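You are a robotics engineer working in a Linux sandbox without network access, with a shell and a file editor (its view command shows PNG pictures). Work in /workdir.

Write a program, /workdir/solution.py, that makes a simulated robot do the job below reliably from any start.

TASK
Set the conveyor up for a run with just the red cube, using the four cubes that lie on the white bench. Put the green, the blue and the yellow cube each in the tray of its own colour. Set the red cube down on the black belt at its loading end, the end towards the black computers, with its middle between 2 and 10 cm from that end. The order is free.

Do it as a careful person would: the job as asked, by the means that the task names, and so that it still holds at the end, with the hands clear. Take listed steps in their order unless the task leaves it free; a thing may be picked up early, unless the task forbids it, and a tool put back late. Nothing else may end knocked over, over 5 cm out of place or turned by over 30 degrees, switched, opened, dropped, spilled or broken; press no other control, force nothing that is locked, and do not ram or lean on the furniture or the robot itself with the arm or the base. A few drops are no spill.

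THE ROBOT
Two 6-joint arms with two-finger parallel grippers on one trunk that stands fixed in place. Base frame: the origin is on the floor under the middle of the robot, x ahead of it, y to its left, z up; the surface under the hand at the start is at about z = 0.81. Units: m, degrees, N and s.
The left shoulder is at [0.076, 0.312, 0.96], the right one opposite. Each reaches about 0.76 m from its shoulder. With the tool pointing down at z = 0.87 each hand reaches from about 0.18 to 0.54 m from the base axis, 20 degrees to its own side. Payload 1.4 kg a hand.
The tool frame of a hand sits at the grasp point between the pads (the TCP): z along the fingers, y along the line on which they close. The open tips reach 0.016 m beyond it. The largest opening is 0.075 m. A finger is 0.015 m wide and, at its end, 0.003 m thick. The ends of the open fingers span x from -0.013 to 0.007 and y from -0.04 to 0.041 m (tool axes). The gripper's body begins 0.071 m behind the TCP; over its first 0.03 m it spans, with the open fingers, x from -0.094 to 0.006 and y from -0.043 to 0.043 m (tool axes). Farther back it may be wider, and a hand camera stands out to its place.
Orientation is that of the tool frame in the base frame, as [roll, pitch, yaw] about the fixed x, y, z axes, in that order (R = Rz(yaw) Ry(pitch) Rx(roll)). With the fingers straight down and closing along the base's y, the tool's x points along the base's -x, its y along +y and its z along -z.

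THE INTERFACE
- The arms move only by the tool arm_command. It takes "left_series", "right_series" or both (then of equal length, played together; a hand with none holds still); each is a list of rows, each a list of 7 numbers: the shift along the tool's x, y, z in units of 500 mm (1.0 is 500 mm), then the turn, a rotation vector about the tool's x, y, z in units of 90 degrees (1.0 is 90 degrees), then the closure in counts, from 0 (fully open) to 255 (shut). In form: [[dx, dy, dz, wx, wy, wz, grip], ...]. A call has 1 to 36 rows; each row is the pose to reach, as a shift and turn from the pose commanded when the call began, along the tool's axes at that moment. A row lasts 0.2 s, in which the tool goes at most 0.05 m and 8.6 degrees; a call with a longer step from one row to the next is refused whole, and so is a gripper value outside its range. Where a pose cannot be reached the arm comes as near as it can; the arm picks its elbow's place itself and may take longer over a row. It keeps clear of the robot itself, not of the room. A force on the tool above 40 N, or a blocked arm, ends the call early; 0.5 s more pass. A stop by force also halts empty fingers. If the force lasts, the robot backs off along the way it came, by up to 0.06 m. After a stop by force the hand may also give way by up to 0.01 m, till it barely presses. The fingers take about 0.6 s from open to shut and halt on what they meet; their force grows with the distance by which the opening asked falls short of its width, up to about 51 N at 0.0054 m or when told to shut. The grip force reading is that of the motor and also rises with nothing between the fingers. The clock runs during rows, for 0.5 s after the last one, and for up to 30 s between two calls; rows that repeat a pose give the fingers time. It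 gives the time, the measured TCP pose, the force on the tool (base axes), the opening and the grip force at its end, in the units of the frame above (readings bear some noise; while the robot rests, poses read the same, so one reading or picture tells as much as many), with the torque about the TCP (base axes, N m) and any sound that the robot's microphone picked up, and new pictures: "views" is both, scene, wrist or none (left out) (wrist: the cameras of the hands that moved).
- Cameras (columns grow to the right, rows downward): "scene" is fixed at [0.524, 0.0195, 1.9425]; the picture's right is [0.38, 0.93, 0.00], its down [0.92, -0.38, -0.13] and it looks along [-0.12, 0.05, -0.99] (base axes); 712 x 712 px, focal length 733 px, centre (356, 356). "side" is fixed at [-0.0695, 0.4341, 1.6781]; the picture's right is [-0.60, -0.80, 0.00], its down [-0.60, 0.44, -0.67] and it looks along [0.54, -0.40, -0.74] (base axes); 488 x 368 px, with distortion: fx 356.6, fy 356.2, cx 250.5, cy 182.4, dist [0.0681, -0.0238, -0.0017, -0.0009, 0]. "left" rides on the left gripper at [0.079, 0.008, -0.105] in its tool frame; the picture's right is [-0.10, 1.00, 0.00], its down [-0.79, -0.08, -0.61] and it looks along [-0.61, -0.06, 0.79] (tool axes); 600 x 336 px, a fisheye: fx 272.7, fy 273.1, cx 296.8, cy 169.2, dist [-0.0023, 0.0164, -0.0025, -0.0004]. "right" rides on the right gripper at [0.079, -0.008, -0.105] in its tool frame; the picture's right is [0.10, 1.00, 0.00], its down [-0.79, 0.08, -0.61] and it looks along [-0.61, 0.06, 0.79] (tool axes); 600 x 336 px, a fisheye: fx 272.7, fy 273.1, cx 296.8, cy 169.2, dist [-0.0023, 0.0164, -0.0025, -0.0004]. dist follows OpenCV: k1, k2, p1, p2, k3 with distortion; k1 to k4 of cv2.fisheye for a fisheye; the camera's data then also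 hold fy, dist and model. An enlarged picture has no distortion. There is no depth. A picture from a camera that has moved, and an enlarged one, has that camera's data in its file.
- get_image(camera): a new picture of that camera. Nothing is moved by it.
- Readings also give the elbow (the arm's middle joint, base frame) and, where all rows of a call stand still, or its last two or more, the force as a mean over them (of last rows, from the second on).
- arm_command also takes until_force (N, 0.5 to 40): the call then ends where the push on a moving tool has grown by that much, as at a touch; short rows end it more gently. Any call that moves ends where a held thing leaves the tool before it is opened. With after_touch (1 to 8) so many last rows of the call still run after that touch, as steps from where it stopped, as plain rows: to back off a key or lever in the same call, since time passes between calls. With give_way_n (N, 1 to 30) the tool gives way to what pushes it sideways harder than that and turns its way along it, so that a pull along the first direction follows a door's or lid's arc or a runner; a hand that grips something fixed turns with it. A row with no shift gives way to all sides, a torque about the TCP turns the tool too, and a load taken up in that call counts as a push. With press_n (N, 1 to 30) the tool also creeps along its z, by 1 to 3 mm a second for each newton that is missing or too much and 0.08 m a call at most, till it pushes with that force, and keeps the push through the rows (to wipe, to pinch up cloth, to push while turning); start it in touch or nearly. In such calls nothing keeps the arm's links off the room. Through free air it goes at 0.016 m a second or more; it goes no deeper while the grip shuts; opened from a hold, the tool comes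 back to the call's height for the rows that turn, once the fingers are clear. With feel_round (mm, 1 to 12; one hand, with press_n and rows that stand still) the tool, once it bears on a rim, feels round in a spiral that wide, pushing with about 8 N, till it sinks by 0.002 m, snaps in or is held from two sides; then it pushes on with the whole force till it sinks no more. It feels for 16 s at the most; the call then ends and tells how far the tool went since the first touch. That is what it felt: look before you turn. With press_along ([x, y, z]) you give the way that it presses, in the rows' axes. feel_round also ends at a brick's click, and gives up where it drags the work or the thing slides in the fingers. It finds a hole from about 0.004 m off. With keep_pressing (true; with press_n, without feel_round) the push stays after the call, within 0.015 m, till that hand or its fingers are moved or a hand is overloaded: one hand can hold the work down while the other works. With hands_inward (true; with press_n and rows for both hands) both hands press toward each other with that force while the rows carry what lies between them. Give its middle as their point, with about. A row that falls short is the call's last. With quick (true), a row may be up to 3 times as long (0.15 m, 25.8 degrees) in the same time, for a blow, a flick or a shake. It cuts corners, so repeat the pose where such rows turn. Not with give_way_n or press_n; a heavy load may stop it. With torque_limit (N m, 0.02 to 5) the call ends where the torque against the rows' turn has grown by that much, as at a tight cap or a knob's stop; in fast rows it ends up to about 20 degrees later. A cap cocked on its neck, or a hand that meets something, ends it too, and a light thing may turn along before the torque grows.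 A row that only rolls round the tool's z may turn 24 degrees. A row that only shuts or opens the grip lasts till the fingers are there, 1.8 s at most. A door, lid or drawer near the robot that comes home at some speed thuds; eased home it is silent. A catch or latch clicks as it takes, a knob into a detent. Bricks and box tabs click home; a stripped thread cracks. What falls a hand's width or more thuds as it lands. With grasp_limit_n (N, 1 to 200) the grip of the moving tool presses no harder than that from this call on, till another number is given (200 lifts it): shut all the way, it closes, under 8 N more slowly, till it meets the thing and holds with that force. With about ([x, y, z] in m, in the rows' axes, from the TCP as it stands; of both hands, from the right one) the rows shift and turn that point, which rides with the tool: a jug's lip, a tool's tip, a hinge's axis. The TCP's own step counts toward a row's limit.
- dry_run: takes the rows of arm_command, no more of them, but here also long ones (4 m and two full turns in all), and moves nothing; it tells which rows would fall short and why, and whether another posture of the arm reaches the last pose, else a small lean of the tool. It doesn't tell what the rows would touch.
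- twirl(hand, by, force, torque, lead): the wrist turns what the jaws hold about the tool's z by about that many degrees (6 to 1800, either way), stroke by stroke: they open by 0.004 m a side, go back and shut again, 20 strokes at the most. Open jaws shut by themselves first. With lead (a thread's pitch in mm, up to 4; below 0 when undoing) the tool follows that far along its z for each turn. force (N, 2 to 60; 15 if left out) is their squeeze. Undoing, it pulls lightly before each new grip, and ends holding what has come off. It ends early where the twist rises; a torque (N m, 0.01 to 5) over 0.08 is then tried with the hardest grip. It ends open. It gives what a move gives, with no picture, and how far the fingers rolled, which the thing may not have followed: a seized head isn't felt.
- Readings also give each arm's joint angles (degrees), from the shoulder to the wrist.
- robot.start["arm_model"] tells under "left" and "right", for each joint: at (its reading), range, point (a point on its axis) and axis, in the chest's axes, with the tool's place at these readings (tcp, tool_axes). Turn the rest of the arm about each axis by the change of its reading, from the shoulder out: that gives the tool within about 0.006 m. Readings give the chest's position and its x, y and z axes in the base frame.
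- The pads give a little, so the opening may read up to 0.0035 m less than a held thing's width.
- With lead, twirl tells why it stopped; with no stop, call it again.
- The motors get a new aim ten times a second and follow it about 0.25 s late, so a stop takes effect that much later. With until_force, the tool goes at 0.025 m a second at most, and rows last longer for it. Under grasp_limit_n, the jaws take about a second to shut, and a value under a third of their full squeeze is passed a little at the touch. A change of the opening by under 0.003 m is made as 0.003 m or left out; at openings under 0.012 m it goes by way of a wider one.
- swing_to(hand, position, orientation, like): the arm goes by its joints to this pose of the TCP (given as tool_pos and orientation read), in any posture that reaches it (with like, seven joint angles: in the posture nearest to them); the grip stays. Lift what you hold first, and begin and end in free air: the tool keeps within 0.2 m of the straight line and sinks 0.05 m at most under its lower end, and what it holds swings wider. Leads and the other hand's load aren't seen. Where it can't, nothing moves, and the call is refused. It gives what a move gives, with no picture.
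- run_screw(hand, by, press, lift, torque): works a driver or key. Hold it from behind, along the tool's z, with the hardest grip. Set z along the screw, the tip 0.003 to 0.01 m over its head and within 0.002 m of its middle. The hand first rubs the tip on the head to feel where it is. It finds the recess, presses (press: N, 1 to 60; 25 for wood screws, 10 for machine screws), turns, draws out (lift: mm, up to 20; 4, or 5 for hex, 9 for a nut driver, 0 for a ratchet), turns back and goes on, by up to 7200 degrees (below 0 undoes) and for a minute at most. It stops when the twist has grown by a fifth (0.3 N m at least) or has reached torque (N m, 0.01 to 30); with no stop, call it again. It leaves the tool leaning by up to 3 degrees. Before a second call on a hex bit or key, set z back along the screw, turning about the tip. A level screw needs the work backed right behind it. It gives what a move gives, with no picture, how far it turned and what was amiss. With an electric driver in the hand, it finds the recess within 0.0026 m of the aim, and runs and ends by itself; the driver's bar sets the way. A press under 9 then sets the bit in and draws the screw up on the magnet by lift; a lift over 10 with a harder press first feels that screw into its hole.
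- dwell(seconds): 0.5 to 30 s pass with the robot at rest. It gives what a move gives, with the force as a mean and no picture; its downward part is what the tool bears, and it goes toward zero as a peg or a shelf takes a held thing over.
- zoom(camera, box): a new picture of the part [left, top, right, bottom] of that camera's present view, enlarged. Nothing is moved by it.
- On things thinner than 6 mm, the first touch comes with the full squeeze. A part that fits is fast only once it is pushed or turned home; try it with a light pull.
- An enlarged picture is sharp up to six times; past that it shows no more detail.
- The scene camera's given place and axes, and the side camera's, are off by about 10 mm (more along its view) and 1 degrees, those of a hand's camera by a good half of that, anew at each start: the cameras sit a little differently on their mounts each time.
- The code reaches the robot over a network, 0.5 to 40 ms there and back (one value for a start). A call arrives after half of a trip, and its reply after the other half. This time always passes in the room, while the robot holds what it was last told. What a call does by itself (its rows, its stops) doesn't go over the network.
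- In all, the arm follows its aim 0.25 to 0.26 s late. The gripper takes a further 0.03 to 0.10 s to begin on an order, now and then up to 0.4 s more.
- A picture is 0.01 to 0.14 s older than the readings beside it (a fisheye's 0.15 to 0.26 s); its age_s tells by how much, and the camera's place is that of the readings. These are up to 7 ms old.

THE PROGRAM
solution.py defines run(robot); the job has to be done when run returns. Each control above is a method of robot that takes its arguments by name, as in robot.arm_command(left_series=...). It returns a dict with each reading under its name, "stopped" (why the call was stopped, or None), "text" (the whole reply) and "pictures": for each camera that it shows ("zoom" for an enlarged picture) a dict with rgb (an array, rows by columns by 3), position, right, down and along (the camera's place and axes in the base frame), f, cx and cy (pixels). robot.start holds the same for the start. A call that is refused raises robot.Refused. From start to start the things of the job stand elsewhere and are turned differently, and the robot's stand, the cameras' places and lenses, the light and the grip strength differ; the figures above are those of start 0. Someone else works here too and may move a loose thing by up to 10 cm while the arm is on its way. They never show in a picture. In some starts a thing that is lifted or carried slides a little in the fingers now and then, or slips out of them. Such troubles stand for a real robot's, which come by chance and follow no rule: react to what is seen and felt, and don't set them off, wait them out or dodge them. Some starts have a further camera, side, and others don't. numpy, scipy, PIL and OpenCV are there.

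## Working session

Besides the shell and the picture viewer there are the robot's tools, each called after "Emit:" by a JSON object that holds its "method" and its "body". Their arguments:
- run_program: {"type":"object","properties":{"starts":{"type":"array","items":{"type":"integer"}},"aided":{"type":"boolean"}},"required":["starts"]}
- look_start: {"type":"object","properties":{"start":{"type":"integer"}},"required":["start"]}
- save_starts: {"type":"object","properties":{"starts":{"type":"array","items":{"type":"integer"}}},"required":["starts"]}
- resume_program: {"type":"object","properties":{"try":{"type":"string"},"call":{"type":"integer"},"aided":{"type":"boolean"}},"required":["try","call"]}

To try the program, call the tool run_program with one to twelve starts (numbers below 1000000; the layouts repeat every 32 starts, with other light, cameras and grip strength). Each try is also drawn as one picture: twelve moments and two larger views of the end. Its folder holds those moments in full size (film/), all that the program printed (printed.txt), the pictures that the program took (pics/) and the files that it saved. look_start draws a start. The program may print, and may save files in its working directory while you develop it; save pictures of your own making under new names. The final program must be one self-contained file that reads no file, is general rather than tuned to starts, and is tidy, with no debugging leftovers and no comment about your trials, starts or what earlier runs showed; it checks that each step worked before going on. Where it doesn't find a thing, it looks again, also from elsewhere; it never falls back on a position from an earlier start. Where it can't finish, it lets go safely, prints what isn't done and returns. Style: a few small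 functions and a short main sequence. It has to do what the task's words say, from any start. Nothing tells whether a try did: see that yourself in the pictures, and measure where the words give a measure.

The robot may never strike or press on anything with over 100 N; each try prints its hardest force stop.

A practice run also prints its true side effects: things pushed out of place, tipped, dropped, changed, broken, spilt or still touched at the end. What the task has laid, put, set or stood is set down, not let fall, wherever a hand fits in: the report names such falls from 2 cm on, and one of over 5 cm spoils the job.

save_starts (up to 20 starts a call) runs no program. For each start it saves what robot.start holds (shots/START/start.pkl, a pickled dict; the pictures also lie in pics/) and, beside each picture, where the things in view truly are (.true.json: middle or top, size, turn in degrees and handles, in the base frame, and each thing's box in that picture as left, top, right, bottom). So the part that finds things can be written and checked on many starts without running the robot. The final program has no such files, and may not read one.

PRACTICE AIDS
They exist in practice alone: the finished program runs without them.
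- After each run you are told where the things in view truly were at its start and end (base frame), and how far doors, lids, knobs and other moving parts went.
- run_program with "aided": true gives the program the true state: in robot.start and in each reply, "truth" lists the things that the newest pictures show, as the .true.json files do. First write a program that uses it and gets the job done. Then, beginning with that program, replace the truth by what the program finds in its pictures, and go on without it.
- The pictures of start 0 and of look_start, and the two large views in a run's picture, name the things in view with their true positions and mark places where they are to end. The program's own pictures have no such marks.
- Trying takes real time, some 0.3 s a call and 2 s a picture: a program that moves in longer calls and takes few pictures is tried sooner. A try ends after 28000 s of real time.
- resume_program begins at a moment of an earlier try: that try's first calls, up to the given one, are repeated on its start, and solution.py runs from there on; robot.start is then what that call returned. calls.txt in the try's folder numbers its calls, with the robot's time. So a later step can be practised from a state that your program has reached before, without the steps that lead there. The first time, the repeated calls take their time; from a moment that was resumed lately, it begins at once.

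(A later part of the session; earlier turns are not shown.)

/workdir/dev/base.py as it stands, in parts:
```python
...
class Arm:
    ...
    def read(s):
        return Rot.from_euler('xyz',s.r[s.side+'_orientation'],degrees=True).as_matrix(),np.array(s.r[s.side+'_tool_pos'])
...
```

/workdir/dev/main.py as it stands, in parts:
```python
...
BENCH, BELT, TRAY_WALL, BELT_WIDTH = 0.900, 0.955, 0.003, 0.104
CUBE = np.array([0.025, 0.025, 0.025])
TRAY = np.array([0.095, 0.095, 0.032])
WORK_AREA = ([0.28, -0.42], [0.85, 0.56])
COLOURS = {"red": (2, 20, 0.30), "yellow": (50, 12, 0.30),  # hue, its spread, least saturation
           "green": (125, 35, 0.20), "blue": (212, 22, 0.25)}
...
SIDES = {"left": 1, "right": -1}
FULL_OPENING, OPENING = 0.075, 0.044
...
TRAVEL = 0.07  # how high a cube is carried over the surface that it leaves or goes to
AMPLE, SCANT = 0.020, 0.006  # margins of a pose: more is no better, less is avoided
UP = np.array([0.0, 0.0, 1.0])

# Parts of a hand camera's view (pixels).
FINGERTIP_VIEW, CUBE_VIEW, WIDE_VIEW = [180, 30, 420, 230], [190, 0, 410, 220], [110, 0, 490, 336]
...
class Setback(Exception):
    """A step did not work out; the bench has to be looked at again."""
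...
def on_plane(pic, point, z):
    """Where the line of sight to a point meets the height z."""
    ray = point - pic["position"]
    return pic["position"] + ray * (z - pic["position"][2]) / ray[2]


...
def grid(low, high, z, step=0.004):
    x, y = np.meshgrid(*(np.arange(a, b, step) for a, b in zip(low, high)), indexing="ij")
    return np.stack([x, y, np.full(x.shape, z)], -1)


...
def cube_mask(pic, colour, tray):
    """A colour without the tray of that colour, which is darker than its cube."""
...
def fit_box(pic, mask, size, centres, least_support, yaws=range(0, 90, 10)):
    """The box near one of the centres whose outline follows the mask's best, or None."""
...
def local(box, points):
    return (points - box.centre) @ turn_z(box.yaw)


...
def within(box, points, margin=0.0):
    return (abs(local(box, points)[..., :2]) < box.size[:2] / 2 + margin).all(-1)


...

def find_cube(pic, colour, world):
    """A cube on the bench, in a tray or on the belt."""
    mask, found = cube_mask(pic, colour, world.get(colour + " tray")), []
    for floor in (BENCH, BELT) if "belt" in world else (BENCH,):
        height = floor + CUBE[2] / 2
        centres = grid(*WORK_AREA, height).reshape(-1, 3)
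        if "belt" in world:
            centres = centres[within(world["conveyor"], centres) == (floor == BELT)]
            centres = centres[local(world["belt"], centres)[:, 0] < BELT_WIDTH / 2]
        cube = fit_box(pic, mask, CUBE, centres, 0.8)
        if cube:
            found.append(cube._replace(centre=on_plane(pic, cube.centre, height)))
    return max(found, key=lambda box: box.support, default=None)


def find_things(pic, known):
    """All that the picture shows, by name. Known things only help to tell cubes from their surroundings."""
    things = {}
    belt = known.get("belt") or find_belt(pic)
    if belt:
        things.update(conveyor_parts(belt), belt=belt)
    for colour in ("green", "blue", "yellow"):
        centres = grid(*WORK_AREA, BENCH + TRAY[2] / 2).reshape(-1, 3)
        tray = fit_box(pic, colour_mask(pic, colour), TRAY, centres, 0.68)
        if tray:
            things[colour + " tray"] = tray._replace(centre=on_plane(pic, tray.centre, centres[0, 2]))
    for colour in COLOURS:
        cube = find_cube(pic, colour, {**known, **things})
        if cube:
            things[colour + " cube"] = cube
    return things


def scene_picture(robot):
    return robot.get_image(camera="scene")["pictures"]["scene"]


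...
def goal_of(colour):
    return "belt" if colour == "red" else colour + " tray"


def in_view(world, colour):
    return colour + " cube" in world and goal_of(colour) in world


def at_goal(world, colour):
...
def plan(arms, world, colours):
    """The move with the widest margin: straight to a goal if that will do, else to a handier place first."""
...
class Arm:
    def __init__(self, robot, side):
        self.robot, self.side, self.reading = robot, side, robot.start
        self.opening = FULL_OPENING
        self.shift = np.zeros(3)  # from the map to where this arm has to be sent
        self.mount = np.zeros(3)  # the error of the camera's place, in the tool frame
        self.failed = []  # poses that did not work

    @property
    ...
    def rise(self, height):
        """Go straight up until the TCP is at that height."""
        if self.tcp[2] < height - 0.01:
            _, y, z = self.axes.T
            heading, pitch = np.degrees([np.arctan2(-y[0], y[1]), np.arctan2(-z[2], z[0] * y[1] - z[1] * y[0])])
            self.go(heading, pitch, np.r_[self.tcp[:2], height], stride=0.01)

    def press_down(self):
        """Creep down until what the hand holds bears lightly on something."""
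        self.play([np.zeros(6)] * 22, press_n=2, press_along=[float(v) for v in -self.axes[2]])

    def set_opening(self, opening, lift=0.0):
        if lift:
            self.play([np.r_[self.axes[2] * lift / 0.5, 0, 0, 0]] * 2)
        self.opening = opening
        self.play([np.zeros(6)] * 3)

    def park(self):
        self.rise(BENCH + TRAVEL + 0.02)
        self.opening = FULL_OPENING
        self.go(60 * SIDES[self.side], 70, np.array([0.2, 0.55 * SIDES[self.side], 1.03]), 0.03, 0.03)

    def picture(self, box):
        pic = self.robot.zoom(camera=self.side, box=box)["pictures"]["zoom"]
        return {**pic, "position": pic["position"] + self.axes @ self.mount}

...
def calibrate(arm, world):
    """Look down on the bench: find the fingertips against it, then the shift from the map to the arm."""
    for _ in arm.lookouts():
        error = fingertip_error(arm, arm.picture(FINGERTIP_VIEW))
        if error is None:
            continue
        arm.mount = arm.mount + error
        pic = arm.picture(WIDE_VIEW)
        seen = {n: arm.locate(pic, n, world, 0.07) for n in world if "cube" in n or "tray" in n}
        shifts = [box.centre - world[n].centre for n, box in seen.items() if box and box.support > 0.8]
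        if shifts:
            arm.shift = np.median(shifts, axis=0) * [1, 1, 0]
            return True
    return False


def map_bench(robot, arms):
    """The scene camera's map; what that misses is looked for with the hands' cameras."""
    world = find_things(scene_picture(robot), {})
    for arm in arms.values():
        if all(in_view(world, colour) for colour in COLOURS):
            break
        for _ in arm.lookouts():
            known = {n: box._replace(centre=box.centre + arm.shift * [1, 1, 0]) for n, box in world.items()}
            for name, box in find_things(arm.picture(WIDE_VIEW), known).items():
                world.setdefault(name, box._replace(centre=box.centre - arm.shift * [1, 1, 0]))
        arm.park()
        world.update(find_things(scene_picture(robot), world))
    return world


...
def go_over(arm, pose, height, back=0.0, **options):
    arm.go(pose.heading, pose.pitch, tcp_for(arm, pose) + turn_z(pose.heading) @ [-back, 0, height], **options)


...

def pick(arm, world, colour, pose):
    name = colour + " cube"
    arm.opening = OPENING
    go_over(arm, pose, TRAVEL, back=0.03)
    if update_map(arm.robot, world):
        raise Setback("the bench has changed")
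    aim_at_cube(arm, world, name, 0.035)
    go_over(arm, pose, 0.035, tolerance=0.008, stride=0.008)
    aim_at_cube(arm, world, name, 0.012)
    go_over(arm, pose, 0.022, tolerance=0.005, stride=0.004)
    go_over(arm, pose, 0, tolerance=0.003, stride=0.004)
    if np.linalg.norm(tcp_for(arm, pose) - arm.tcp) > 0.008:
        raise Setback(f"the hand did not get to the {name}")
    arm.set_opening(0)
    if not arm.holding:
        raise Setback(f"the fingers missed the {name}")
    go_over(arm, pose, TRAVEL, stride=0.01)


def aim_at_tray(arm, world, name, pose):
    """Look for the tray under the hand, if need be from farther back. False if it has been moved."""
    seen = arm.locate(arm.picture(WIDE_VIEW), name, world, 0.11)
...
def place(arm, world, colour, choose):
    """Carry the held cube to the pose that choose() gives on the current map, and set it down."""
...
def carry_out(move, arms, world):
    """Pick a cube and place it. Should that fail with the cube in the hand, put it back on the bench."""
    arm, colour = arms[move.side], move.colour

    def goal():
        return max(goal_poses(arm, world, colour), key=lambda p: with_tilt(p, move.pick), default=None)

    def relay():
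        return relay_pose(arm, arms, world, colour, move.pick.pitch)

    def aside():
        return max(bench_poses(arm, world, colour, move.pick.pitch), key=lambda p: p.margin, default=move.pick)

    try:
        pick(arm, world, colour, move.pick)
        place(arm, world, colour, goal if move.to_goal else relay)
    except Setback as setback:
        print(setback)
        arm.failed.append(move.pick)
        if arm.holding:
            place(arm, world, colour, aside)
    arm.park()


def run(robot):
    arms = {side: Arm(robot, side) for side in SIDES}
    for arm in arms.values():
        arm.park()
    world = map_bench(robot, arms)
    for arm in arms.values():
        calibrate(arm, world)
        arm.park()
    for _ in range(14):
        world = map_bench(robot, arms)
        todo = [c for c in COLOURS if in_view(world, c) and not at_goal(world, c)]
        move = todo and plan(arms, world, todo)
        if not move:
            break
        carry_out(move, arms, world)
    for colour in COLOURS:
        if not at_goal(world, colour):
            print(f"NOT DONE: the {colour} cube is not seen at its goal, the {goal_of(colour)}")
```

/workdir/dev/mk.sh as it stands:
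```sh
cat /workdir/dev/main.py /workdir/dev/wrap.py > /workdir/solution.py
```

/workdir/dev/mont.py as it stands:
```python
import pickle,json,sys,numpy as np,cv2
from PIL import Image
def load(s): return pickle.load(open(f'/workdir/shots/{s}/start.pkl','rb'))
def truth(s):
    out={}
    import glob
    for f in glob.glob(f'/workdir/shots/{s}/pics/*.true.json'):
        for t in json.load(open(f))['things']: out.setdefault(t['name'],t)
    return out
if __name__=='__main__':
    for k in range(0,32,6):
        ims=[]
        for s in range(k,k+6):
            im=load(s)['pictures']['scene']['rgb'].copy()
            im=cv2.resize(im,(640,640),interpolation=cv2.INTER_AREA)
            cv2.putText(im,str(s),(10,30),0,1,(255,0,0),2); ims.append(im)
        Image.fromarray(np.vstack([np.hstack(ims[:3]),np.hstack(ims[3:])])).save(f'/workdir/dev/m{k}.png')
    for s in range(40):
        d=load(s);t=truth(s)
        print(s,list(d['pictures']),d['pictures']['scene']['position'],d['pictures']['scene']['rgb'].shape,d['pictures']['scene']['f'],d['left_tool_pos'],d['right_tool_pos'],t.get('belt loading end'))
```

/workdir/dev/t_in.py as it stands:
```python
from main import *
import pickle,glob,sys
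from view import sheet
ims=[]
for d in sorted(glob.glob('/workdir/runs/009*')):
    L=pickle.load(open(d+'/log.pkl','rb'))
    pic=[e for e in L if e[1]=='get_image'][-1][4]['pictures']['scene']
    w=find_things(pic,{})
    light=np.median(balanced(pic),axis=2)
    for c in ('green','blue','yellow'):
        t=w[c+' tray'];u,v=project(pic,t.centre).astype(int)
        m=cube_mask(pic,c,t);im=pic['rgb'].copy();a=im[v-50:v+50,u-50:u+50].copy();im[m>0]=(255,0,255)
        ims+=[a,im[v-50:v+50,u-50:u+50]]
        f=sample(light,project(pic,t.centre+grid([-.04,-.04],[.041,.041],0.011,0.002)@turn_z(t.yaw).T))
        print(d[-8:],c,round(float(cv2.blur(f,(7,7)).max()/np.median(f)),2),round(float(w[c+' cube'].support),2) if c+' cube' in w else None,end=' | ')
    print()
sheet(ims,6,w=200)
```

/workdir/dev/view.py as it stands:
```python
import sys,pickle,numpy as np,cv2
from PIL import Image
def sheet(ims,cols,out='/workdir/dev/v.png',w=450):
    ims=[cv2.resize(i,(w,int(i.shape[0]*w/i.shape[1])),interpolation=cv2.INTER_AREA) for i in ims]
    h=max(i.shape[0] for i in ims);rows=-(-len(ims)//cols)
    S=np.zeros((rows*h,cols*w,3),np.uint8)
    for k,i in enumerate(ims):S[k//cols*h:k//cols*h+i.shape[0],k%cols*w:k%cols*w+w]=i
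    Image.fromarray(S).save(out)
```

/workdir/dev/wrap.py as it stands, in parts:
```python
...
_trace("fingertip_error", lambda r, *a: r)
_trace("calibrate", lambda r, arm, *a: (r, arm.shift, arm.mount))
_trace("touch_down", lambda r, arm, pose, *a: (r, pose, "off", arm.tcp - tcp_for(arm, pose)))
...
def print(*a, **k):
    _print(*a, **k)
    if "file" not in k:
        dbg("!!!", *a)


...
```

View /workdir/dev/v.png

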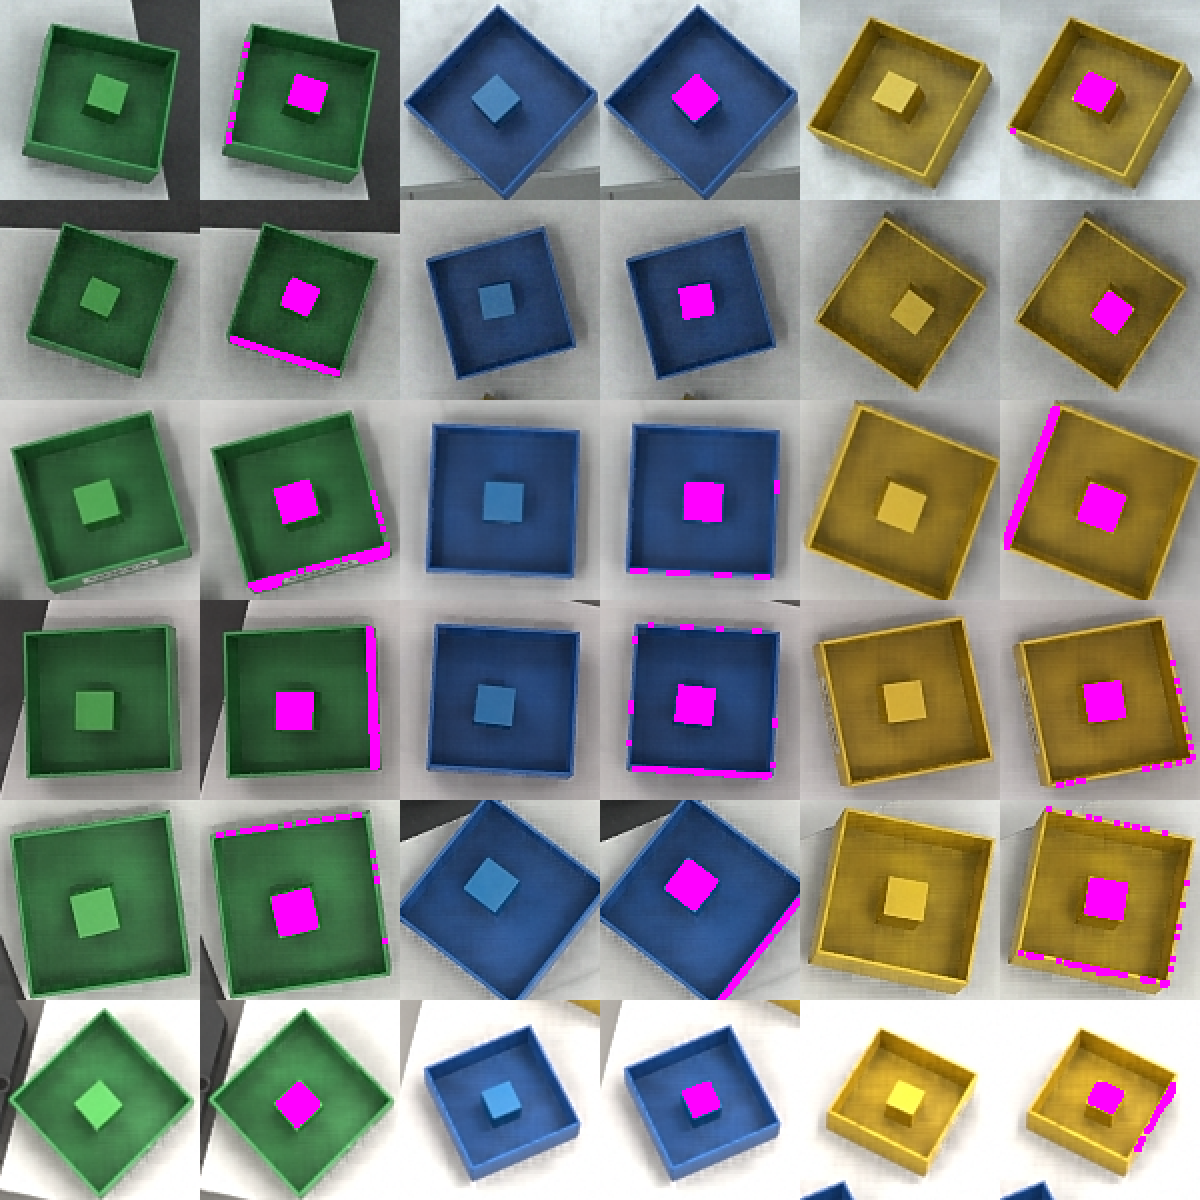

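```bash
cd /workdir/dev; cp main.py main_v2.py; python - <<'EOF'
s=open('main.py').read()
a=s.index('def find_cube(pic, colour, world):');b=s.index('def find_things(pic, known):')
s=s[:a]+'''def resting_places(colour, world):
    """Where the middle of a cube may be, each time with the size of what shows of it there."""
    bench, belt, floor = (grid(*WORK_AREA, z + CUBE[2] / 2).reshape(-1, 3) for z in (BENCH, BELT, BENCH + TRAY_WALL))
    if "belt" in world:
        bench = bench[~within(world["conveyor"], bench) & (local(world["belt"], bench)[:, 0] < 0)]
        yield belt[within(world["conveyor"], belt)], CUBE
    if colour + " tray" in world:
        yield floor[within(world[colour + " tray"], floor, -CUBE[0] / 2)], CUBE_TOP
    yield bench, CUBE


def find_cube(pic, colour, world):
    mask, found = cube_mask(pic, colour, world.get(colour + " tray")), []
    for centres, size in resting_places(colour, world):
        above = (CUBE - size) / 2
        box = fit_box(pic, mask, size, centres + above, 0.8)
        if box:
            found.append(box._replace(centre=on_plane(pic, box.centre, centres[0, 2] + above[2]) - above, size=CUBE))
    return max(found, key=lambda box: box.support, default=None)


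'''+s[b:]
s=s.replace('''CUBE = np.array([0.025, 0.025, 0.025])
''','''CUBE = np.array([0.025, 0.025, 0.025])
CUBE_TOP = CUBE * [1, 1, 0]  # all that stands out of a cube in the tray of its colour
''')
open('main.py','w').write(s)
EOF
python t_in.py; python t_light2.py
```

```text
_start15 green 1.68 1.0 | _start15 blue 1.77 1.0 | _start15 yellow 1.66 1.0 | 
_start21 green 1.69 1.0 | _start21 blue 1.78 1.0 | _start21 yellow 1.65 1.0 | 
_start24 green 1.58 1.0 | _start24 blue 1.75 1.0 | _start24 yellow 1.63 1.0 | 
9_start3 green 1.65 1.0 | 9_start3 blue 1.83 1.0 | 9_start3 yellow 1.65 1.0 | 
_start31 green 1.57 1.0 | _start31 blue 1.75 1.0 | _start31 yellow 1.61 1.0 | 
9_start6 green 1.59 1.0 | 9_start6 blue 1.8 1.0 | 9_start6 yellow 1.65 1.0 | 
[0.97 0.98 0.99 0.99 0.99 0.99 0.99 0.99] [0.75 0.77 0.78 0.79 0.82 0.86 0.86 0.87] [ 4.76  5.35  6.95  7.14  7.73  8.59 10.06 13.17] [0.35 0.36 0.37 0.38 0.41 0.43 0.49 0.55]
{'red': (1.0, True), 'yellow': (1.0, True), 'green': (1.0, False), 'blue': (1.0, True)}
{'red': (1.0, True), 'yellow': (1.0, True), 'blue': (1.0, True)}
```

```bash
cd /workdir/dev; sed -i 's/(local(world\["belt"\], bench)\[:, 0\] < 0)\]/(local(world["belt"], bench)[:, 0] < BELT_WIDTH \/ 2)]/' main.py; cat > t_empty.py <<'EOF'
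from main import *
from mont import load,truth
F=[]
for s in range(40):
    pic=load(s)['pictures']['scene'];w=find_things(pic,{})
    for c in ('green','blue','yellow'):
        m=cube_mask(pic,c,w.get(c+' tray'))
        for cs,size in resting_places(c,w):
            if size[2]==0:
                b=fit_box(pic,m,size,cs+(CUBE-size)/2,0);F.append(b.support if b else 0)
print(np.sort(F)[-10:].round(2))
EOF
python t_empty.py; grep -n "def map_bench" -B3 -A16 main.py | head -5; grep -c . main.py
```

```text
[0.28 0.28 0.31 0.31 0.32 0.37 0.4  0.53 0.53 0.61]
581-    return False
582-
583-
584:def map_bench(robot, arms):
585-    """The scene camera's map; what that misses is looked for with the hands' cameras."""
579
```

```bash
cd /workdir/dev; python - <<'EOF'
s=open('main.py').read()
def rep(a,b):
    global s
    assert s.count(a)==1,(s.count(a),a)
    s=s.replace(a,b)
rep('''    return colour + " cube" in world and goal_of(colour) in world
''','''    return {"belt", colour + " cube", goal_of(colour)} <= world.keys()
''')
rep('''        self.failed = []  # poses that did not work
''','''        self.calibrated = False
        self.failed = []  # poses that did not work
''')
rep('''    def park(self):
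        self.rise(BENCH + TRAVEL + 0.02)
''','''    def park(self):
        """Get out of the scene camera's way. What is still held is first set down on the spot."""
        if self.holding:
            self.press_down()
            self.press_down()
            self.set_opening(OPENING, lift=0.004)
        self.rise(BENCH + TRAVEL + 0.02)
''')
rep('''            arm.shift = np.median(shifts, axis=0) * [1, 1, 0]
            return True
    return False
''','''            arm.shift, arm.calibrated = np.median(shifts, axis=0) * [1, 1, 0], True
            break
    arm.park()
''')
rep('''    world = find_things(scene_picture(robot), {})
    for arm in arms.values():
''','''    for arm in arms.values():
        arm.park()
    world = find_things(scene_picture(robot), {})
    for arm in arms.values():
''')
rep('''def pick(arm, world, colour, pose):
    name = colour + " cube"
''','''def pick(arm, world, colour, pose):
    """Grasp a cube and lift it. False if the map has changed on the way there."""
    name = colour + " cube"
''')
rep('''        raise Setback("the bench has changed")
''','''        return False
''')
rep('''    go_over(arm, pose, TRAVEL, stride=0.01)


''','''    go_over(arm, pose, TRAVEL, stride=0.01)
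    return True


''')
rep('''        pick(arm, world, colour, move.pick)
        place(arm, world, colour, goal if move.to_goal else relay)
''','''        if pick(arm, world, colour, move.pick):
            place(arm, world, colour, goal if move.to_goal else relay)
''')
a=s.index("            place(arm, world, colour, aside)\n")
s=s[:a]+'''            place(arm, world, colour, aside)


def run(robot):
    arms, world = {side: Arm(robot, side) for side in SIDES}, {}
    for rounds_left in range(ROUNDS, 0, -1):
        try:
            world = map_bench(robot, arms)
            todo = [c for c in COLOURS if in_view(world, c) and not at_goal(world, c)]
            if not todo or rounds_left <= 2:
                break
            for arm in arms.values():
                if not arm.calibrated:
                    calibrate(arm, world)
            move = plan(arms, world, todo)
            if not move:
                break
            carry_out(move, arms, world)
        except (Setback, robot.Refused) as setback:
            print(setback)
    for colour in COLOURS:
        if not at_goal(world, colour):
            print(f"NOT DONE: the {colour} cube is not seen at its goal, the {goal_of(colour)}")
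'''
rep('''UP = np.array([0.0, 0.0, 1.0])
''','''UP = np.array([0.0, 0.0, 1.0])
ROUNDS = 18  # of mapping and moving a cube; the last two only clear the hands away and look
''')
open('main.py','w').write(s)
w=open('wrap.py').read()
w=w.replace('(r, arm.shift, arm.mount)','(arm.calibrated, arm.shift, arm.mount)')
open('wrap.py','w').write(w)
EOF
sh mk.sh; python -c "import ast;ast.parse(open('/workdir/solution.py').read())"
```

```text
(no output)
```

Emit:
{"method": "run_program", "body": {"starts": [1,2,4,5,8,9,10,11]}}

```text
start 1: the program ran to its end; ended at 261 s after 131 calls; force stops 1, the hardest at 40 N; side effects: none; picture: runs/010_start1/film.png
truly, at the start (base frame, m): yellow cube middle [0.599, 0.052, 0.912], turned -18.0 degrees; yellow tray middle [0.513, 0.207, 0.916], turned -107.0 degrees; blue cube middle [0.58, -0.026, 0.912], turned 16.0 degrees; blue tray middle [0.476, 0.006, 0.916], turned 109.0 degrees; green cube middle [0.599, -0.095, 0.912], turned 156.0 degrees; green tray middle [0.474, -0.279, 0.916], turned -84.0 degrees; red cube middle [0.531, -0.155, 0.912], turned -166.0 degrees; belt loading end top [0.754, -0.097, 0.955], turned -92.0 degrees
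truly, at the end (base frame, m): yellow cube middle [0.52, 0.206, 0.915], turned -22.0 degrees; yellow tray middle [0.516, 0.206, 0.916], turned -107.0 degrees; blue cube middle [0.474, 0.007, 0.915], turned 20.0 degrees; blue tray middle [0.476, 0.006, 0.916], turned 109.0 degrees; green cube middle [0.48, -0.278, 0.915], turned 94.0 degrees; green tray middle [0.473, -0.279, 0.916], turned -85.0 degrees; red cube middle [0.753, -0.109, 0.967], turned -164.0 degrees; belt loading end top [0.754, -0.097, 0.955], turned -91.0 degrees
truly, parts that move: stabiliser button slides from 0 (shut) to 2 (open) mm: -0 at the start, -0 to -0 on the way, -0 at the end; pump button slides from 0 (shut) to 2 (open) mm: -0 at the start, -0 to -0 on the way, -0 at the end; near computer button slides from 0 (shut) to 2 (open) mm: -0 at the start, -0 to -0 on the way, -0 at the end
the right arm was stopped: stopped in row 3 (right hand): the force on the tool passed its limit at 40 N (the readings are from after the stop); the commanded pose is now the measured one

start 2: the program ran to its end; ended at 261 s after 129 calls; force stops 0; side effects: none; picture: runs/010_start2/film.png
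truly, at the start (base frame, m): yellow cube middle [0.567, 0.135, 0.912], turned -177.0 degrees; yellow tray middle [0.551, 0.336, 0.916], turned 5.0 degrees; blue cube middle [0.571, 0.091, 0.912], turned 27.0 degrees; blue tray middle [0.443, 0.119, 0.916], turned 159.0 degrees; green cube middle [0.587, -0.045, 0.912], turned -147.0 degrees; green tray middle [0.491, -0.221, 0.916], turned -64.0 degrees; red cube middle [0.531, -0.066, 0.912], turned -95.0 degrees; belt loading end top [0.754, -0.047, 0.955], turned -92.0 degrees
truly, at the end (base frame, m): yellow cube middle [0.551, 0.342, 0.915], turned -173.0 degrees; yellow tray middle [0.551, 0.341, 0.916], turned 5.0 degrees; blue cube middle [0.444, 0.12, 0.915], turned 72.0 degrees; blue tray middle [0.446, 0.118, 0.916], turned 159.0 degrees; green cube middle [0.491, -0.218, 0.915], turned -156.0 degrees; green tray middle [0.492, -0.221, 0.916], turned -64.0 degrees; red cube middle [0.749, -0.06, 0.967], turned -71.0 degrees; belt loading end top [0.754, -0.047, 0.955], turned -91.0 degrees
truly, parts that move: stabiliser button slides from 0 (shut) to 2 (open) mm: -0 at the start, -0 to -0 on the way, -0 at the end; near computer button slides from 0 (shut) to 2 (open) mm: -0 at the start, -0 to -0 on the way, -0 at the end

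start 4: the program ran to its end; ended at 262 s after 134 calls; force stops 0; side effects: none; picture: runs/010_start4/film.png
truly, at the start (base frame, m): yellow cube middle [0.566, 0.272, 0.912], turned -140.0 degrees; yellow tray middle [0.41, 0.29, 0.916], turned -94.0 degrees; blue cube middle [0.548, 0.184, 0.912], turned -45.0 degrees; blue tray middle [0.448, 0.054, 0.916], turned -80.0 degrees; green cube middle [0.562, -0.017, 0.912], turned 22.0 degrees; green tray middle [0.597, -0.153, 0.916], turned -96.0 degrees; red cube middle [0.506, -0.049, 0.912], turned 151.0 degrees; belt loading end top [0.754, 0.003, 0.955], turned -92.0 degrees; stabiliser button middle [0.789, -0.353, 0.879], slid to -0.0 (shut 0.0, open 0.002); corner jig middle [0.814, -0.155, 0.901], turned -90.0 degrees; near computer button middle [0.758, -0.492, 1.048], slid to -0.0 (shut 0.0, open 0.002)
truly, at the end (base frame, m): yellow cube middle [0.404, 0.294, 0.915], turned 174.0 degrees; yellow tray middle [0.41, 0.29, 0.916], turned -94.0 degrees; blue cube middle [0.449, 0.055, 0.915], turned 13.0 degrees; blue tray middle [0.448, 0.054, 0.916], turned -80.0 degrees; green cube middle [0.602, -0.15, 0.915], turned -4.0 degrees; green tray middle [0.601, -0.152, 0.916], turned -96.0 degrees; red cube middle [0.738, -0.002, 0.967], turned 106.0 degrees; belt loading end top [0.754, 0.003, 0.955], turned -91.0 degrees
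truly, parts that move: stabiliser button slides from 0 (shut) to 2 (open) mm: -0 at the start, -0 to -0 on the way, -0 at the end; near computer button slides from 0 (shut) to 2 (open) mm: -0 at the start, -0 to -0 on the way, -0 at the end

start 5: the program ran to its end; ended at 258 s after 127 calls; force stops 0; side effects: none; picture: runs/010_start5/film.png
truly, at the start (base frame, m): yellow cube middle [0.555, 0.03, 0.912], turned -88.0 degrees; yellow tray middle [0.466, 0.223, 0.916], turned -24.0 degrees; blue cube middle [0.575, -0.04, 0.912], turned 126.0 degrees; blue tray middle [0.452, 0.014, 0.916], turned 162.0 degrees; green cube middle [0.56, -0.09, 0.912], turned -90.0 degrees; green tray middle [0.481, -0.228, 0.916], turned -25.0 degrees; red cube middle [0.511, -0.122, 0.912], turned -71.0 degrees; belt loading end top [0.754, -0.097, 0.955], turned -92.0 degrees
truly, at the end (base frame, m): yellow cube middle [0.456, 0.232, 0.915], turned -112.0 degrees; yellow tray middle [0.471, 0.227, 0.916], turned -24.0 degrees; blue cube middle [0.454, 0.015, 0.915], turned 160.0 degrees; blue tray middle [0.451, 0.015, 0.916], turned 162.0 degrees; green cube middle [0.478, -0.228, 0.915], turned -118.0 degrees; green tray middle [0.482, -0.228, 0.916], turned -25.0 degrees; red cube middle [0.753, -0.119, 0.967], turned -75.0 degrees; belt loading end top [0.754, -0.097, 0.955], turned -91.0 degrees
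truly, parts that move: stabiliser button slides from 0 (shut) to 2 (open) mm: -0 at the start, -0 to -0 on the way, -0 at the end

start 8: the program ran to its end; ended at 298 s after 142 calls; force stops 0; side effects: none; picture: runs/010_start8/film.png
truly, at the start (base frame, m): yellow cube middle [0.575, 0.304, 0.912], turned 18.0 degrees; yellow tray middle [0.495, 0.312, 0.916], turned 95.0 degrees; blue cube middle [0.582, 0.195, 0.912], turned -108.0 degrees; blue tray middle [0.42, 0.103, 0.916], turned 47.0 degrees; green cube middle [0.582, 0.005, 0.912], turned -147.0 degrees; green tray middle [0.443, -0.163, 0.916], turned -78.0 degrees; red cube middle [0.538, -0.055, 0.912], turned 5.0 degrees; belt loading end top [0.754, 0.003, 0.955], turned -92.0 degrees; stabiliser button middle [0.789, -0.353, 0.879], slid to -0.0 (shut 0.0, open 0.002); corner jig middle [0.814, -0.155, 0.901], turned -90.0 degrees; near computer button middle [0.758, -0.492, 1.048], slid to -0.0 (shut 0.0, open 0.002)
truly, at the end (base frame, m): yellow cube middle [0.495, 0.313, 0.915], turned 5.0 degrees; yellow tray middle [0.495, 0.312, 0.916], turned 95.0 degrees; blue cube middle [0.422, 0.102, 0.915], turned -134.0 degrees; blue tray middle [0.42, 0.103, 0.916], turned 47.0 degrees; green cube middle [0.445, -0.162, 0.915], turned -166.0 degrees; green tray middle [0.445, -0.162, 0.916], turned -78.0 degrees; red cube middle [0.739, -0.019, 0.967], turned 23.0 degrees; belt loading end top [0.754, 0.003, 0.955], turned -91.0 degrees
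truly, parts that move: stabiliser button slides from 0 (shut) to 2 (open) mm: -0 at the start, -0 to -0 on the way, -0 at the end; near computer button slides from 0 (shut) to 2 (open) mm: -0 at the start, -0 to -0 on the way, -0 at the end
the yellow cube has been moved
the yellow cube has been moved
the yellow cube has been moved

start 9: the program ran to its end; ended at 250 s after 126 calls; force stops 0; side effects: none; picture: runs/010_start9/film.png
truly, at the start (base frame, m): yellow cube middle [0.513, 0.214, 0.912], turned 23.0 degrees; yellow tray middle [0.417, 0.322, 0.916], turned 140.0 degrees; blue cube middle [0.521, 0.096, 0.912], turned 72.0 degrees; blue tray middle [0.376, 0.174, 0.916], turned 112.0 degrees; green cube middle [0.532, -0.056, 0.912], turned 26.0 degrees; green tray middle [0.411, -0.203, 0.916], turned -180.0 degrees; red cube middle [0.483, -0.092, 0.912], turned -44.0 degrees; belt loading end top [0.704, -0.047, 0.955], turned -92.0 degrees; stabiliser button middle [0.739, -0.403, 0.879], slid to -0.0 (shut 0.0, open 0.002); near computer button middle [0.708, -0.542, 1.048], slid to -0.0 (shut 0.0, open 0.002); corner jig middle [0.764, -0.205, 0.901], turned -90.0 degrees
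truly, at the end (base frame, m): yellow cube middle [0.416, 0.323, 0.915], turned -40.0 degrees; yellow tray middle [0.417, 0.322, 0.916], turned 140.0 degrees; blue cube middle [0.378, 0.173, 0.915], turned 109.0 degrees; blue tray middle [0.376, 0.174, 0.916], turned 112.0 degrees; green cube middle [0.412, -0.204, 0.915], turned -3.0 degrees; green tray middle [0.411, -0.203, 0.916], turned -180.0 degrees; red cube middle [0.691, -0.067, 0.967], turned 17.0 degrees; belt loading end top [0.704, -0.047, 0.955], turned -91.0 degrees
truly, parts that move: stabiliser button slides from 0 (shut) to 2 (open) mm: -0 at the start, -0 to -0 on the way, -0 at the end; near computer button slides from 0 (shut) to 2 (open) mm: -0 at the start, -0 to -0 on the way, -0 at the end

start 10: the program ran to its end; ended at 252 s after 123 calls; force stops 1, the hardest at 40 N; side effects: none; picture: runs/010_start10/film.png
truly, at the start (base frame, m): yellow cube middle [0.59, 0.157, 0.912], turned -99.0 degrees; yellow tray middle [0.476, 0.402, 0.916], turned 173.0 degrees; blue cube middle [0.586, 0.053, 0.912], turned 58.0 degrees; blue tray middle [0.485, 0.118, 0.916], turned -96.0 degrees; green cube middle [0.597, -0.024, 0.912], turned 179.0 degrees; green tray middle [0.463, -0.125, 0.916], turned -95.0 degrees; red cube middle [0.562, -0.086, 0.912], turned 24.0 degrees; belt loading end top [0.754, 0.003, 0.955], turned -92.0 degrees; stabiliser button middle [0.789, -0.353, 0.879], slid to -0.0 (shut 0.0, open 0.002); corner jig middle [0.814, -0.155, 0.901], turned -90.0 degrees; near computer button middle [0.758, -0.492, 1.048], slid to -0.0 (shut 0.0, open 0.002)
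truly, at the end (base frame, m): yellow cube middle [0.48, 0.403, 0.915], turned -94.0 degrees; yellow tray middle [0.478, 0.402, 0.916], turned 173.0 degrees; blue cube middle [0.486, 0.118, 0.915], turned 86.0 degrees; blue tray middle [0.486, 0.117, 0.916], turned -96.0 degrees; green cube middle [0.469, -0.121, 0.915], turned 174.0 degrees; green tray middle [0.463, -0.125, 0.916], turned -95.0 degrees; red cube middle [0.741, -0.008, 0.967], turned 24.0 degrees; belt loading end top [0.754, 0.003, 0.955], turned -91.0 degrees
truly, parts that move: stabiliser button slides from 0 (shut) to 2 (open) mm: -0 at the start, -0 to -0 on the way, -0 at the end; near computer button slides from 0 (shut) to 2 (open) mm: -0 at the start, -0 to -0 on the way, -0 at the end
the right arm was stopped: stopped in row 2 (right hand): the force on the tool passed its limit at 40 N (the readings are from after the stop); the commanded pose is now the measured one

start 11: the program ran to its end; ended at 259 s after 132 calls; force stops 0; side effects: none; picture: runs/010_start11/film.png
truly, at the start (base frame, m): yellow cube middle [0.576, 0.125, 0.912], turned -96.0 degrees; yellow tray middle [0.483, 0.289, 0.916], turned 17.0 degrees; blue cube middle [0.568, -0.035, 0.912], turned 26.0 degrees; blue tray middle [0.423, 0.055, 0.916], turned 58.0 degrees; green cube middle [0.555, -0.111, 0.912], turned -142.0 degrees; green tray middle [0.612, -0.262, 0.916], turned -101.0 degrees; red cube middle [0.482, -0.149, 0.912], turned -162.0 degrees; belt loading end top [0.754, -0.097, 0.955], turned -92.0 degrees
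truly, at the end (base frame, m): yellow cube middle [0.487, 0.291, 0.915], turned -79.0 degrees; yellow tray middle [0.485, 0.289, 0.916], turned 17.0 degrees; blue cube middle [0.422, 0.057, 0.915], turned 51.0 degrees; blue tray middle [0.423, 0.055, 0.916], turned 58.0 degrees; green cube middle [0.618, -0.262, 0.915], turned 166.0 degrees; green tray middle [0.612, -0.262, 0.916], turned -101.0 degrees; red cube middle [0.762, -0.111, 0.967], turned -165.0 degrees; belt loading end top [0.754, -0.097, 0.955], turned -91.0 degrees
truly, parts that move: stabiliser button slides from 0 (shut) to 2 (open) mm: -0 at the start, -0 to -0 on the way, -0 at the end; near computer button slides from 0 (shut) to 2 (open) mm: -0 at the start, -0 to -0 on the way, -0 at the end
the green tray has been moved
the green tray has been moved
```

```bash
cd /workdir/dev; python summ.py 010; for s in 1 10; do grep -n -B9 -A6 "passed its limit" /workdir/runs/010_start$s/dbg.txt | cut -c1-230 | head -22; echo; done
```

```text
== 010_start1
 calTrue,[0.0136,0.0089,0.],[-0.0036,0.0018,0.0046] calTrue,[0.0109,0.0204,0.],[-0.0033,0.0039,0.0057]
 #13 red r m19 h13 p42: c1.00(14,16,6) c1.00(13,16,6) w241 TDT p23(4,1,7) [#35 the right arm was stopped: stopped in row 3 (right hand): the force on the tool passed]
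 #39 yellow l m18 h-20 p54: c1.00(9,7,3) c1.00(9,7,2) w241 t0.88(8,12,0) t0.92(8,11,-0) TDT p66(6,-1,-4)
 #71 blue r m18 h16 p54: c1.00(12,20,6) c1.00(12,20,6) w242 t0.89(8,20,4) t0.92(11,18,4) TDT p66(1,2,-0)
 #99 green r m16 h67 p48: c1.00(13,19,6) c1.00(12,19,6) w241 t1.00(16,10,6) t0.96(16,13,4) TDT p48(6,1,-3)
== 010_start10
 calTrue,[0.0247,-0.007,0.],[-0.0061,0.0012,0.0063] calTrue,[0.0307,0.0168,0.],[-0.0011,0.0036,0.0058]
 #13 yellow l m18 h-10 p62: c1.00(25,-4,3) c1.00(26,-1,2) w241 t0.92(24,2,3) t0.89(24,-1,1) TDT p66(5,1,-4)
 #40 blue l m18 h-33 p56: c1.00(26,-6,3) c1.00(25,-6,3) w241 t0.92(26,-5,3) t0.92(26,-2,2) TDT p66(2,-2,-6)
 #71 green r m17 h-0 p46: c1.00(29,7,5) c1.00(30,4,4) w24 t1.00(28,6,3) t0.93(29,3,2) TDT p46(6,3,-2)
 #99 red r m11 h23 p50: c1.00(28,7,4) c0.96(28,7,3) w241 TDT p19(4,2,7) [#119 the right arm was stopped: stopped in row 2 (right hand): the force on the tool passed]
== 010_start11
 calTrue,[0.0103,0.0041,-0.],[-0.0054,-0.0015,0.0119] calTrue,[-0.0028,0.0233,0.],[-0.0077,-0.0028,0.0052]
 #13 red r m19 h20 p42: c1.00(4,14,14) c1.00(4,10,12) w24 TDT p21(6,1,11)
 #40 yellow l m18 h-8 p62: c1.00(-6,-2,-3) c1.00(-6,-3,-4) w243 t0.92(-6,-4,-2) t0.92(-5,-6,-3) TDT p66(4,0,1)
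 #69 green r m18 h36 p60: c1.00(4,16,7) c1.00(2,16,6) w243 t0.88(3,11,11) t0.68(47,30,15) [#84 the green tray has been moved] [#87 the green tray has been moved] t0.91(2,11,11) t0.97(5,9,12) TDT p60(2,1,2)
 #105 blue r m18 h27 p56: c1.00(1,16,12) c1.00(0,16,12) w243 t0.88(1,17,11) t0.90(3,18,12) TDT p66(-1,1,-7)
== 010_start2
 calTrue,[-0.0121,0.0059,-0.],[-0.0055,-0.003,0.0008] calTrue,[-0.0068,0.0228,-0.],[0.0178,-0.0036,-0.0111]
 #13 green r m18 h32 p54: c1.00(-8,13,-1) c1.00(-6,8,-1) w242 t0.91(-7,14,-1) t0.92(-7,14,-2) TDT p66(1,1,-1)
 #41 red r m18 h-4 p42: c1.00(-6,11,-2) c1.00(-3,7,-2) w241 TDT p21(6,2,5)
 #70 blue l m17 h-65 p60: c0.85(-8,4,-5) c0.84(-3,2,-0) w241 t0.92(-6,11,-5) t0.92(-5,13,-4) TDT p66(4,-1,-4)
 #98 yellow l m19 h5 p66: c1.00(-10,9,-4) c1.00(-10,13,-13) w242 t0.88(-11,7,-6) t0.91(-10,6,-5) TDT p66(2,-0,2)
== 010_start4
 calTrue,[-0.021,0.0112,0.],[0.0002,0.0043,-0.0034] calTrue,[-0.0234,0.0343,0.],[-0.005,-0.0017,0.0093]
 #18 yellow l m19 h39 p68: c1.00(-21,16,8) c1.00(-17,17,6) w241 t0.88(-20,23,6) t0.92(-21,23,3) TDT p68(1,-0,-3)
 #45 blue l m18 h-45 p72: c1.00(-20,12,2) c1.00(-17,10,3) w242 t0.88(-24,10,6) t0.92(-24,12,4) TDT p72(1,0,5)
 #72 green r m18 h21 p56: c1.00(-25,32,9) c1.00(-23,28,9) w242 t0.91(-24,24,8) t0.93(-23,24,8) TDT p56(5,2,1)
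 #106 red r m10 h62 p42: c1.00(-29,30,12) c1.00(-31,30,10) w241 TDT p18(5,2,10)
== 010_start5
 calTrue,[0.0003,-0.0183,-0.],[0.001,0.002,-0.0055] calTrue,[0.0029,-0.0208,-0.],[-0.0133,0.0019,0.0143]
 #13 red r m19 h18 p44: c1.00(6,-22,-8) c1.00(8,-21,-6) w24 TDT p24(6,2,0)
 #42 yellow l m18 h3 p58: c0.95(7,-15,-6) c0.75(21,-17,-9) w24 t0.89(0,-21,-7) t0.91(2,-23,-6) TDT p66(3,-1,-2)
 #72 blue l m17 h-53 p48: c1.00(6,-20,-7) c1.00(8,-23,-5) w24 t1.00(8,-14,-7) t0.93(10,-15,-6) TDT p48(4,-3,-2)
 #101 green r m18 h-1 p64: c1.00(4,-23,-5) c1.00(8,-24,-4) w24 t0.88(4,-25,-6) t0.90(4,-24,-5) TDT p66(1,0,-5)
== 010_start8
 calTrue,[-0.0069,0.0068,0.],[0.0066,-0.0004,-0.002] calTrue,[-0.0119,0.0311,-0.],[0.0073,-0.0031,0.0015]
 #13 blue l m19 h-22 p66: c1.00(-2,10,9) c1.00(-1,10,9) w244 t0.92(-7,6,6) t0.92(-9,6,5) TDT p66(1,-2,-5)
 #38 green r m17 h33 p50: c1.00(-10,24,0) c1.00(-9,20,0) w239 t0.92(-10,21,-2) t0.92(-10,20,-2) TDT p66(3,1,-5)
 #64 yellow l m17 h17 p70: [#68 the yellow cube has been moved]
 #72 yellow l m16 h12 p70: [#76 the yellow cube has been moved]
 #80 yellow l m15 h14 p70: [#83 the yellow cube has been moved]
 #87 yellow l m16 h11 p70: c0.71(-5,16,8) c0.70(1,19,5) w241 t0.92(-7,19,6) t0.92(-8,19,4) TDT p70(1,0,-7)
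 #115 red r m15 h3 p42: c1.00(-10,21,-1) c1.00(-8,18,-1) w241 TDT p20(5,1,4)
== 010_start9
 calTrue,[0.0062,0.0036,0.],[-0.0023,0.0044,-0.001] calTrue,[0.0044,0.0225,0.],[0.0026,0.0026,0.0001]
 #12 red r m19 h-45 p42: c1.00(0,15,2) c1.00(1,12,3) w241 TDT p32(2,1,6)
 #44 green r m19 h25 p68: c1.00(5,19,2) c1.00(6,18,3) w241 t0.86(10,15,1) t0.91(10,13,-1) TDT p68(1,-0,-7)
 #73 yellow l m18 h22 p78: c1.00(2,6,-0) c1.00(1,8,-1) w241 t0.83(-2,8,0) t0.88(-2,5,-1) TDT p78(0,-1,-1)
 #99 blue l m18 h-19 p74: c1.00(3,2,0) c1.00(2,3,-1) w241 t0.84(4,2,1) t0.90(4,4,0) TDT p74(1,-1,-3)
51-28 get_image place/line_up/update_map/scene_picture {'camera': 'scene'}
52-   > find_things 0.7s belt [ 0.7398 -0.1919  0.955 ] -2 s0.44; blue tray [ 0.4687 -0.0048  0.916 ] 19 s1.00; yellow tray [0.5076 0.194  0.916 ] 72 s1.00; red cube [ 0.713  -0.1336  0.9675] 18 s0.95; yellow cube [0.5918 0.0399 0
53-29 64.8 r place/line_up/go_over 9 [0.737, -0.1118, 1.0289] [-179.9, 69.4, -163.9] F [-8.8, -1.8, -2.2] w 0.0241 
54-30 66.7 r place/g/touch_down/go_over 7 [0.737, -0.1121, 1.0149] [-179.7, 67.5, -163.5] F [2.6, 1.8, 0.6] w 0.0241 
55-31 69.0 r place/g/touch_down/go_over 9 [0.7365, -0.1121, 0.9921] [180.0, 66.7, -164.0] F [-8.5, -2.1, -1.1] w 0.024 
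56-32 74.0 r place/g/touch_down/press_down 22 [0.7403, -0.1107, 0.9895] [-180.0, 69.1, -164.0] F [4.8, 1.1, 3.0] w 0.024 
57-   > touch_down 0.0s (np.True_, Pose(margin=np.float64(0.01997137809469603), heading=np.int64(16), pitch=np.int64(23), point=array([ 0.7311, -0.1256,  0.9705])), 'off', array([0.0039, 0.0009, 0.0071]))
58-33 74.9 r place/set_opening 2 [0.7402, -0.1108, 0.9895] [-180.0, 69.1, -164.0] F [-5.5, -1.1, 0.2] w 0.024 
59-34 76.6 r place/set_opening 3 [0.7413, -0.11, 0.992] [-179.9, 69.6, -163.8] F [-0.2, -0.4, 0.0] w 0.044 
60:35 77.5 r place/go_over 8 [0.7406, -0.1105, 0.9784] [179.9, 69.7, -164.1] F [-3.4, -0.9, -1.3] w 0.044 stopped in row 3 (right hand): the force on the tool passed its limit at 40 N (the readings are from after the stop); the co
61:!!! the right arm was stopped: stopped in row 3 (right hand): the force on the tool passed its limit at 40 N (the readings are from after the stop); the commanded pose is now the measured one
62-36 78.8 l map_bench/park 4 [0.2015, 0.5511, 1.0321] [179.8, 19.9, -120.0] F [1.2, 1.2, 1.7] w 0.075 
63-37 80.4 r map_bench/park/rise 5 [0.7403, -0.1109, 0.9943] [179.9, 70.0, -164.0] F [-8.3, -2.4, -1.6] w 0.044 
64-38 86.3 r map_bench/park 27 [0.2011, -0.5483, 1.0306] [-179.6, 20.2, 120.1] F [-1.0, 2.9, -2.2] w 0.075 
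65-39 get_image map_bench/scene_picture {'camera': 'scene'}
66-   > find_things 1.1s belt [ 0.7398 -0.1919  0.955 ] -2 s0.44; green tray [ 0.464  -0.2897  0.916 ] 5 s1.00; blue tray [ 0.4688 -0.0049  0.916 ] 19 s1.00; yellow tray [0.5075 0.194  0.916 ] 72 s1.00; red cube [ 0.7436 -0.1212  
67-   > plan 0.3s Move(margin=np.float64(0.017601859942034566), colour='yellow', side='left', pick=Pose(margin=np.float64(0.01987930305533289), heading=np.float64(-20.01837806817646), pitch=np.int64(54), point=array([0.5919, 0.04 

162-   > find_things 0.8s belt [ 0.7257 -0.0794  0.955 ] -2 s0.41; green tray [ 0.4405 -0.127   0.916 ] 85 s0.86; blue tray [0.4645 0.1168 0.916 ] 84 s1.00; yellow tray [0.4566 0.4041 0.916 ] 83 s1.00; yellow cube [0.4589 0.404  0
163-112 228.8 r place/line_up/go_over 9 [0.725, -0.0154, 1.0275] [179.5, 74.4, -156.5] F [-11.6, -5.6, -2.3] w 0.0241 
164-113 230.7 r place/g/touch_down/go_over 7 [0.7232, -0.0162, 1.0018] [179.5, 71.8, -156.5] F [-4.3, -1.5, -0.4] w 0.0241 
165-114 232.4 r place/g/touch_down/go_over 6 [0.7236, -0.016, 1.0119] [-179.9, 72.6, -155.9] F [4.4, 1.4, 0.2] w 0.0241 
166-115 234.7 r place/g/touch_down/go_over 9 [0.7226, -0.017, 0.9974] [-179.9, 71.4, -155.9] F [2.6, 1.1, 0.0] w 0.0241 
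167-116 239.7 r place/g/touch_down/press_down 22 [0.7273, -0.0153, 0.9869] [-179.6, 74.9, -155.7] F [6.4, 3.4, 3.9] w 0.0241 
168-   > touch_down 0.0s (np.True_, Pose(margin=np.float64(0.013122854778699964), heading=np.int64(24), pitch=np.int64(19), point=array([ 0.7027, -0.0205,  0.9705])), 'off', array([0.0044, 0.0015, 0.0072]))
169-117 240.6 r place/set_opening 2 [0.7271, -0.0153, 0.9869] [-179.6, 74.8, -155.7] F [-4.3, -1.3, -0.8] w 0.0241 
170-118 242.0 r place/set_opening 3 [0.7279, -0.014, 0.9899] [-179.4, 75.5, -155.3] F [2.3, 1.0, 1.4] w 0.0441 
171:119 242.9 r place/go_over 8 [0.7271, -0.015, 0.9755] [-179.1, 75.3, -155.1] F [-1.0, -0.7, -1.5] w 0.0441 stopped in row 2 (right hand): the force on the tool passed its limit at 40 N (the readings are from after the stop); th
172:!!! the right arm was stopped: stopped in row 2 (right hand): the force on the tool passed its limit at 40 N (the readings are from after the stop); the commanded pose is now the measured one
173-120 244.2 l map_bench/park 4 [0.1993, 0.5503, 1.0313] [-179.8, 19.8, -119.8] F [-0.4, 0.8, 0.5] w 0.075 
174-121 245.8 r map_bench/park/rise 5 [0.7257, -0.0151, 0.9831] [-179.2, 74.6, -155.2] F [-5.6, -2.5, -2.0] w 0.0441 
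175-122 252.1 r map_bench/park 29 [0.201, -0.5486, 1.0299] [179.3, 20.1, 119.8] F [-1.2, 2.7, -2.9] w 0.075 
176-123 get_image map_bench/scene_picture {'camera': 'scene'}
177-   > find_things 1.1s belt [ 0.7248 -0.08    0.955 ] -3 s0.41; green tray [ 0.4401 -0.127   0.916 ] 85 s1.00; blue tray [0.4647 0.1167 0.916 ] 84 s1.00; yellow tray [0.4566 0.4041 0.916 ] 83 s1.00; red cube [ 0.7191 -0.0099  0
```

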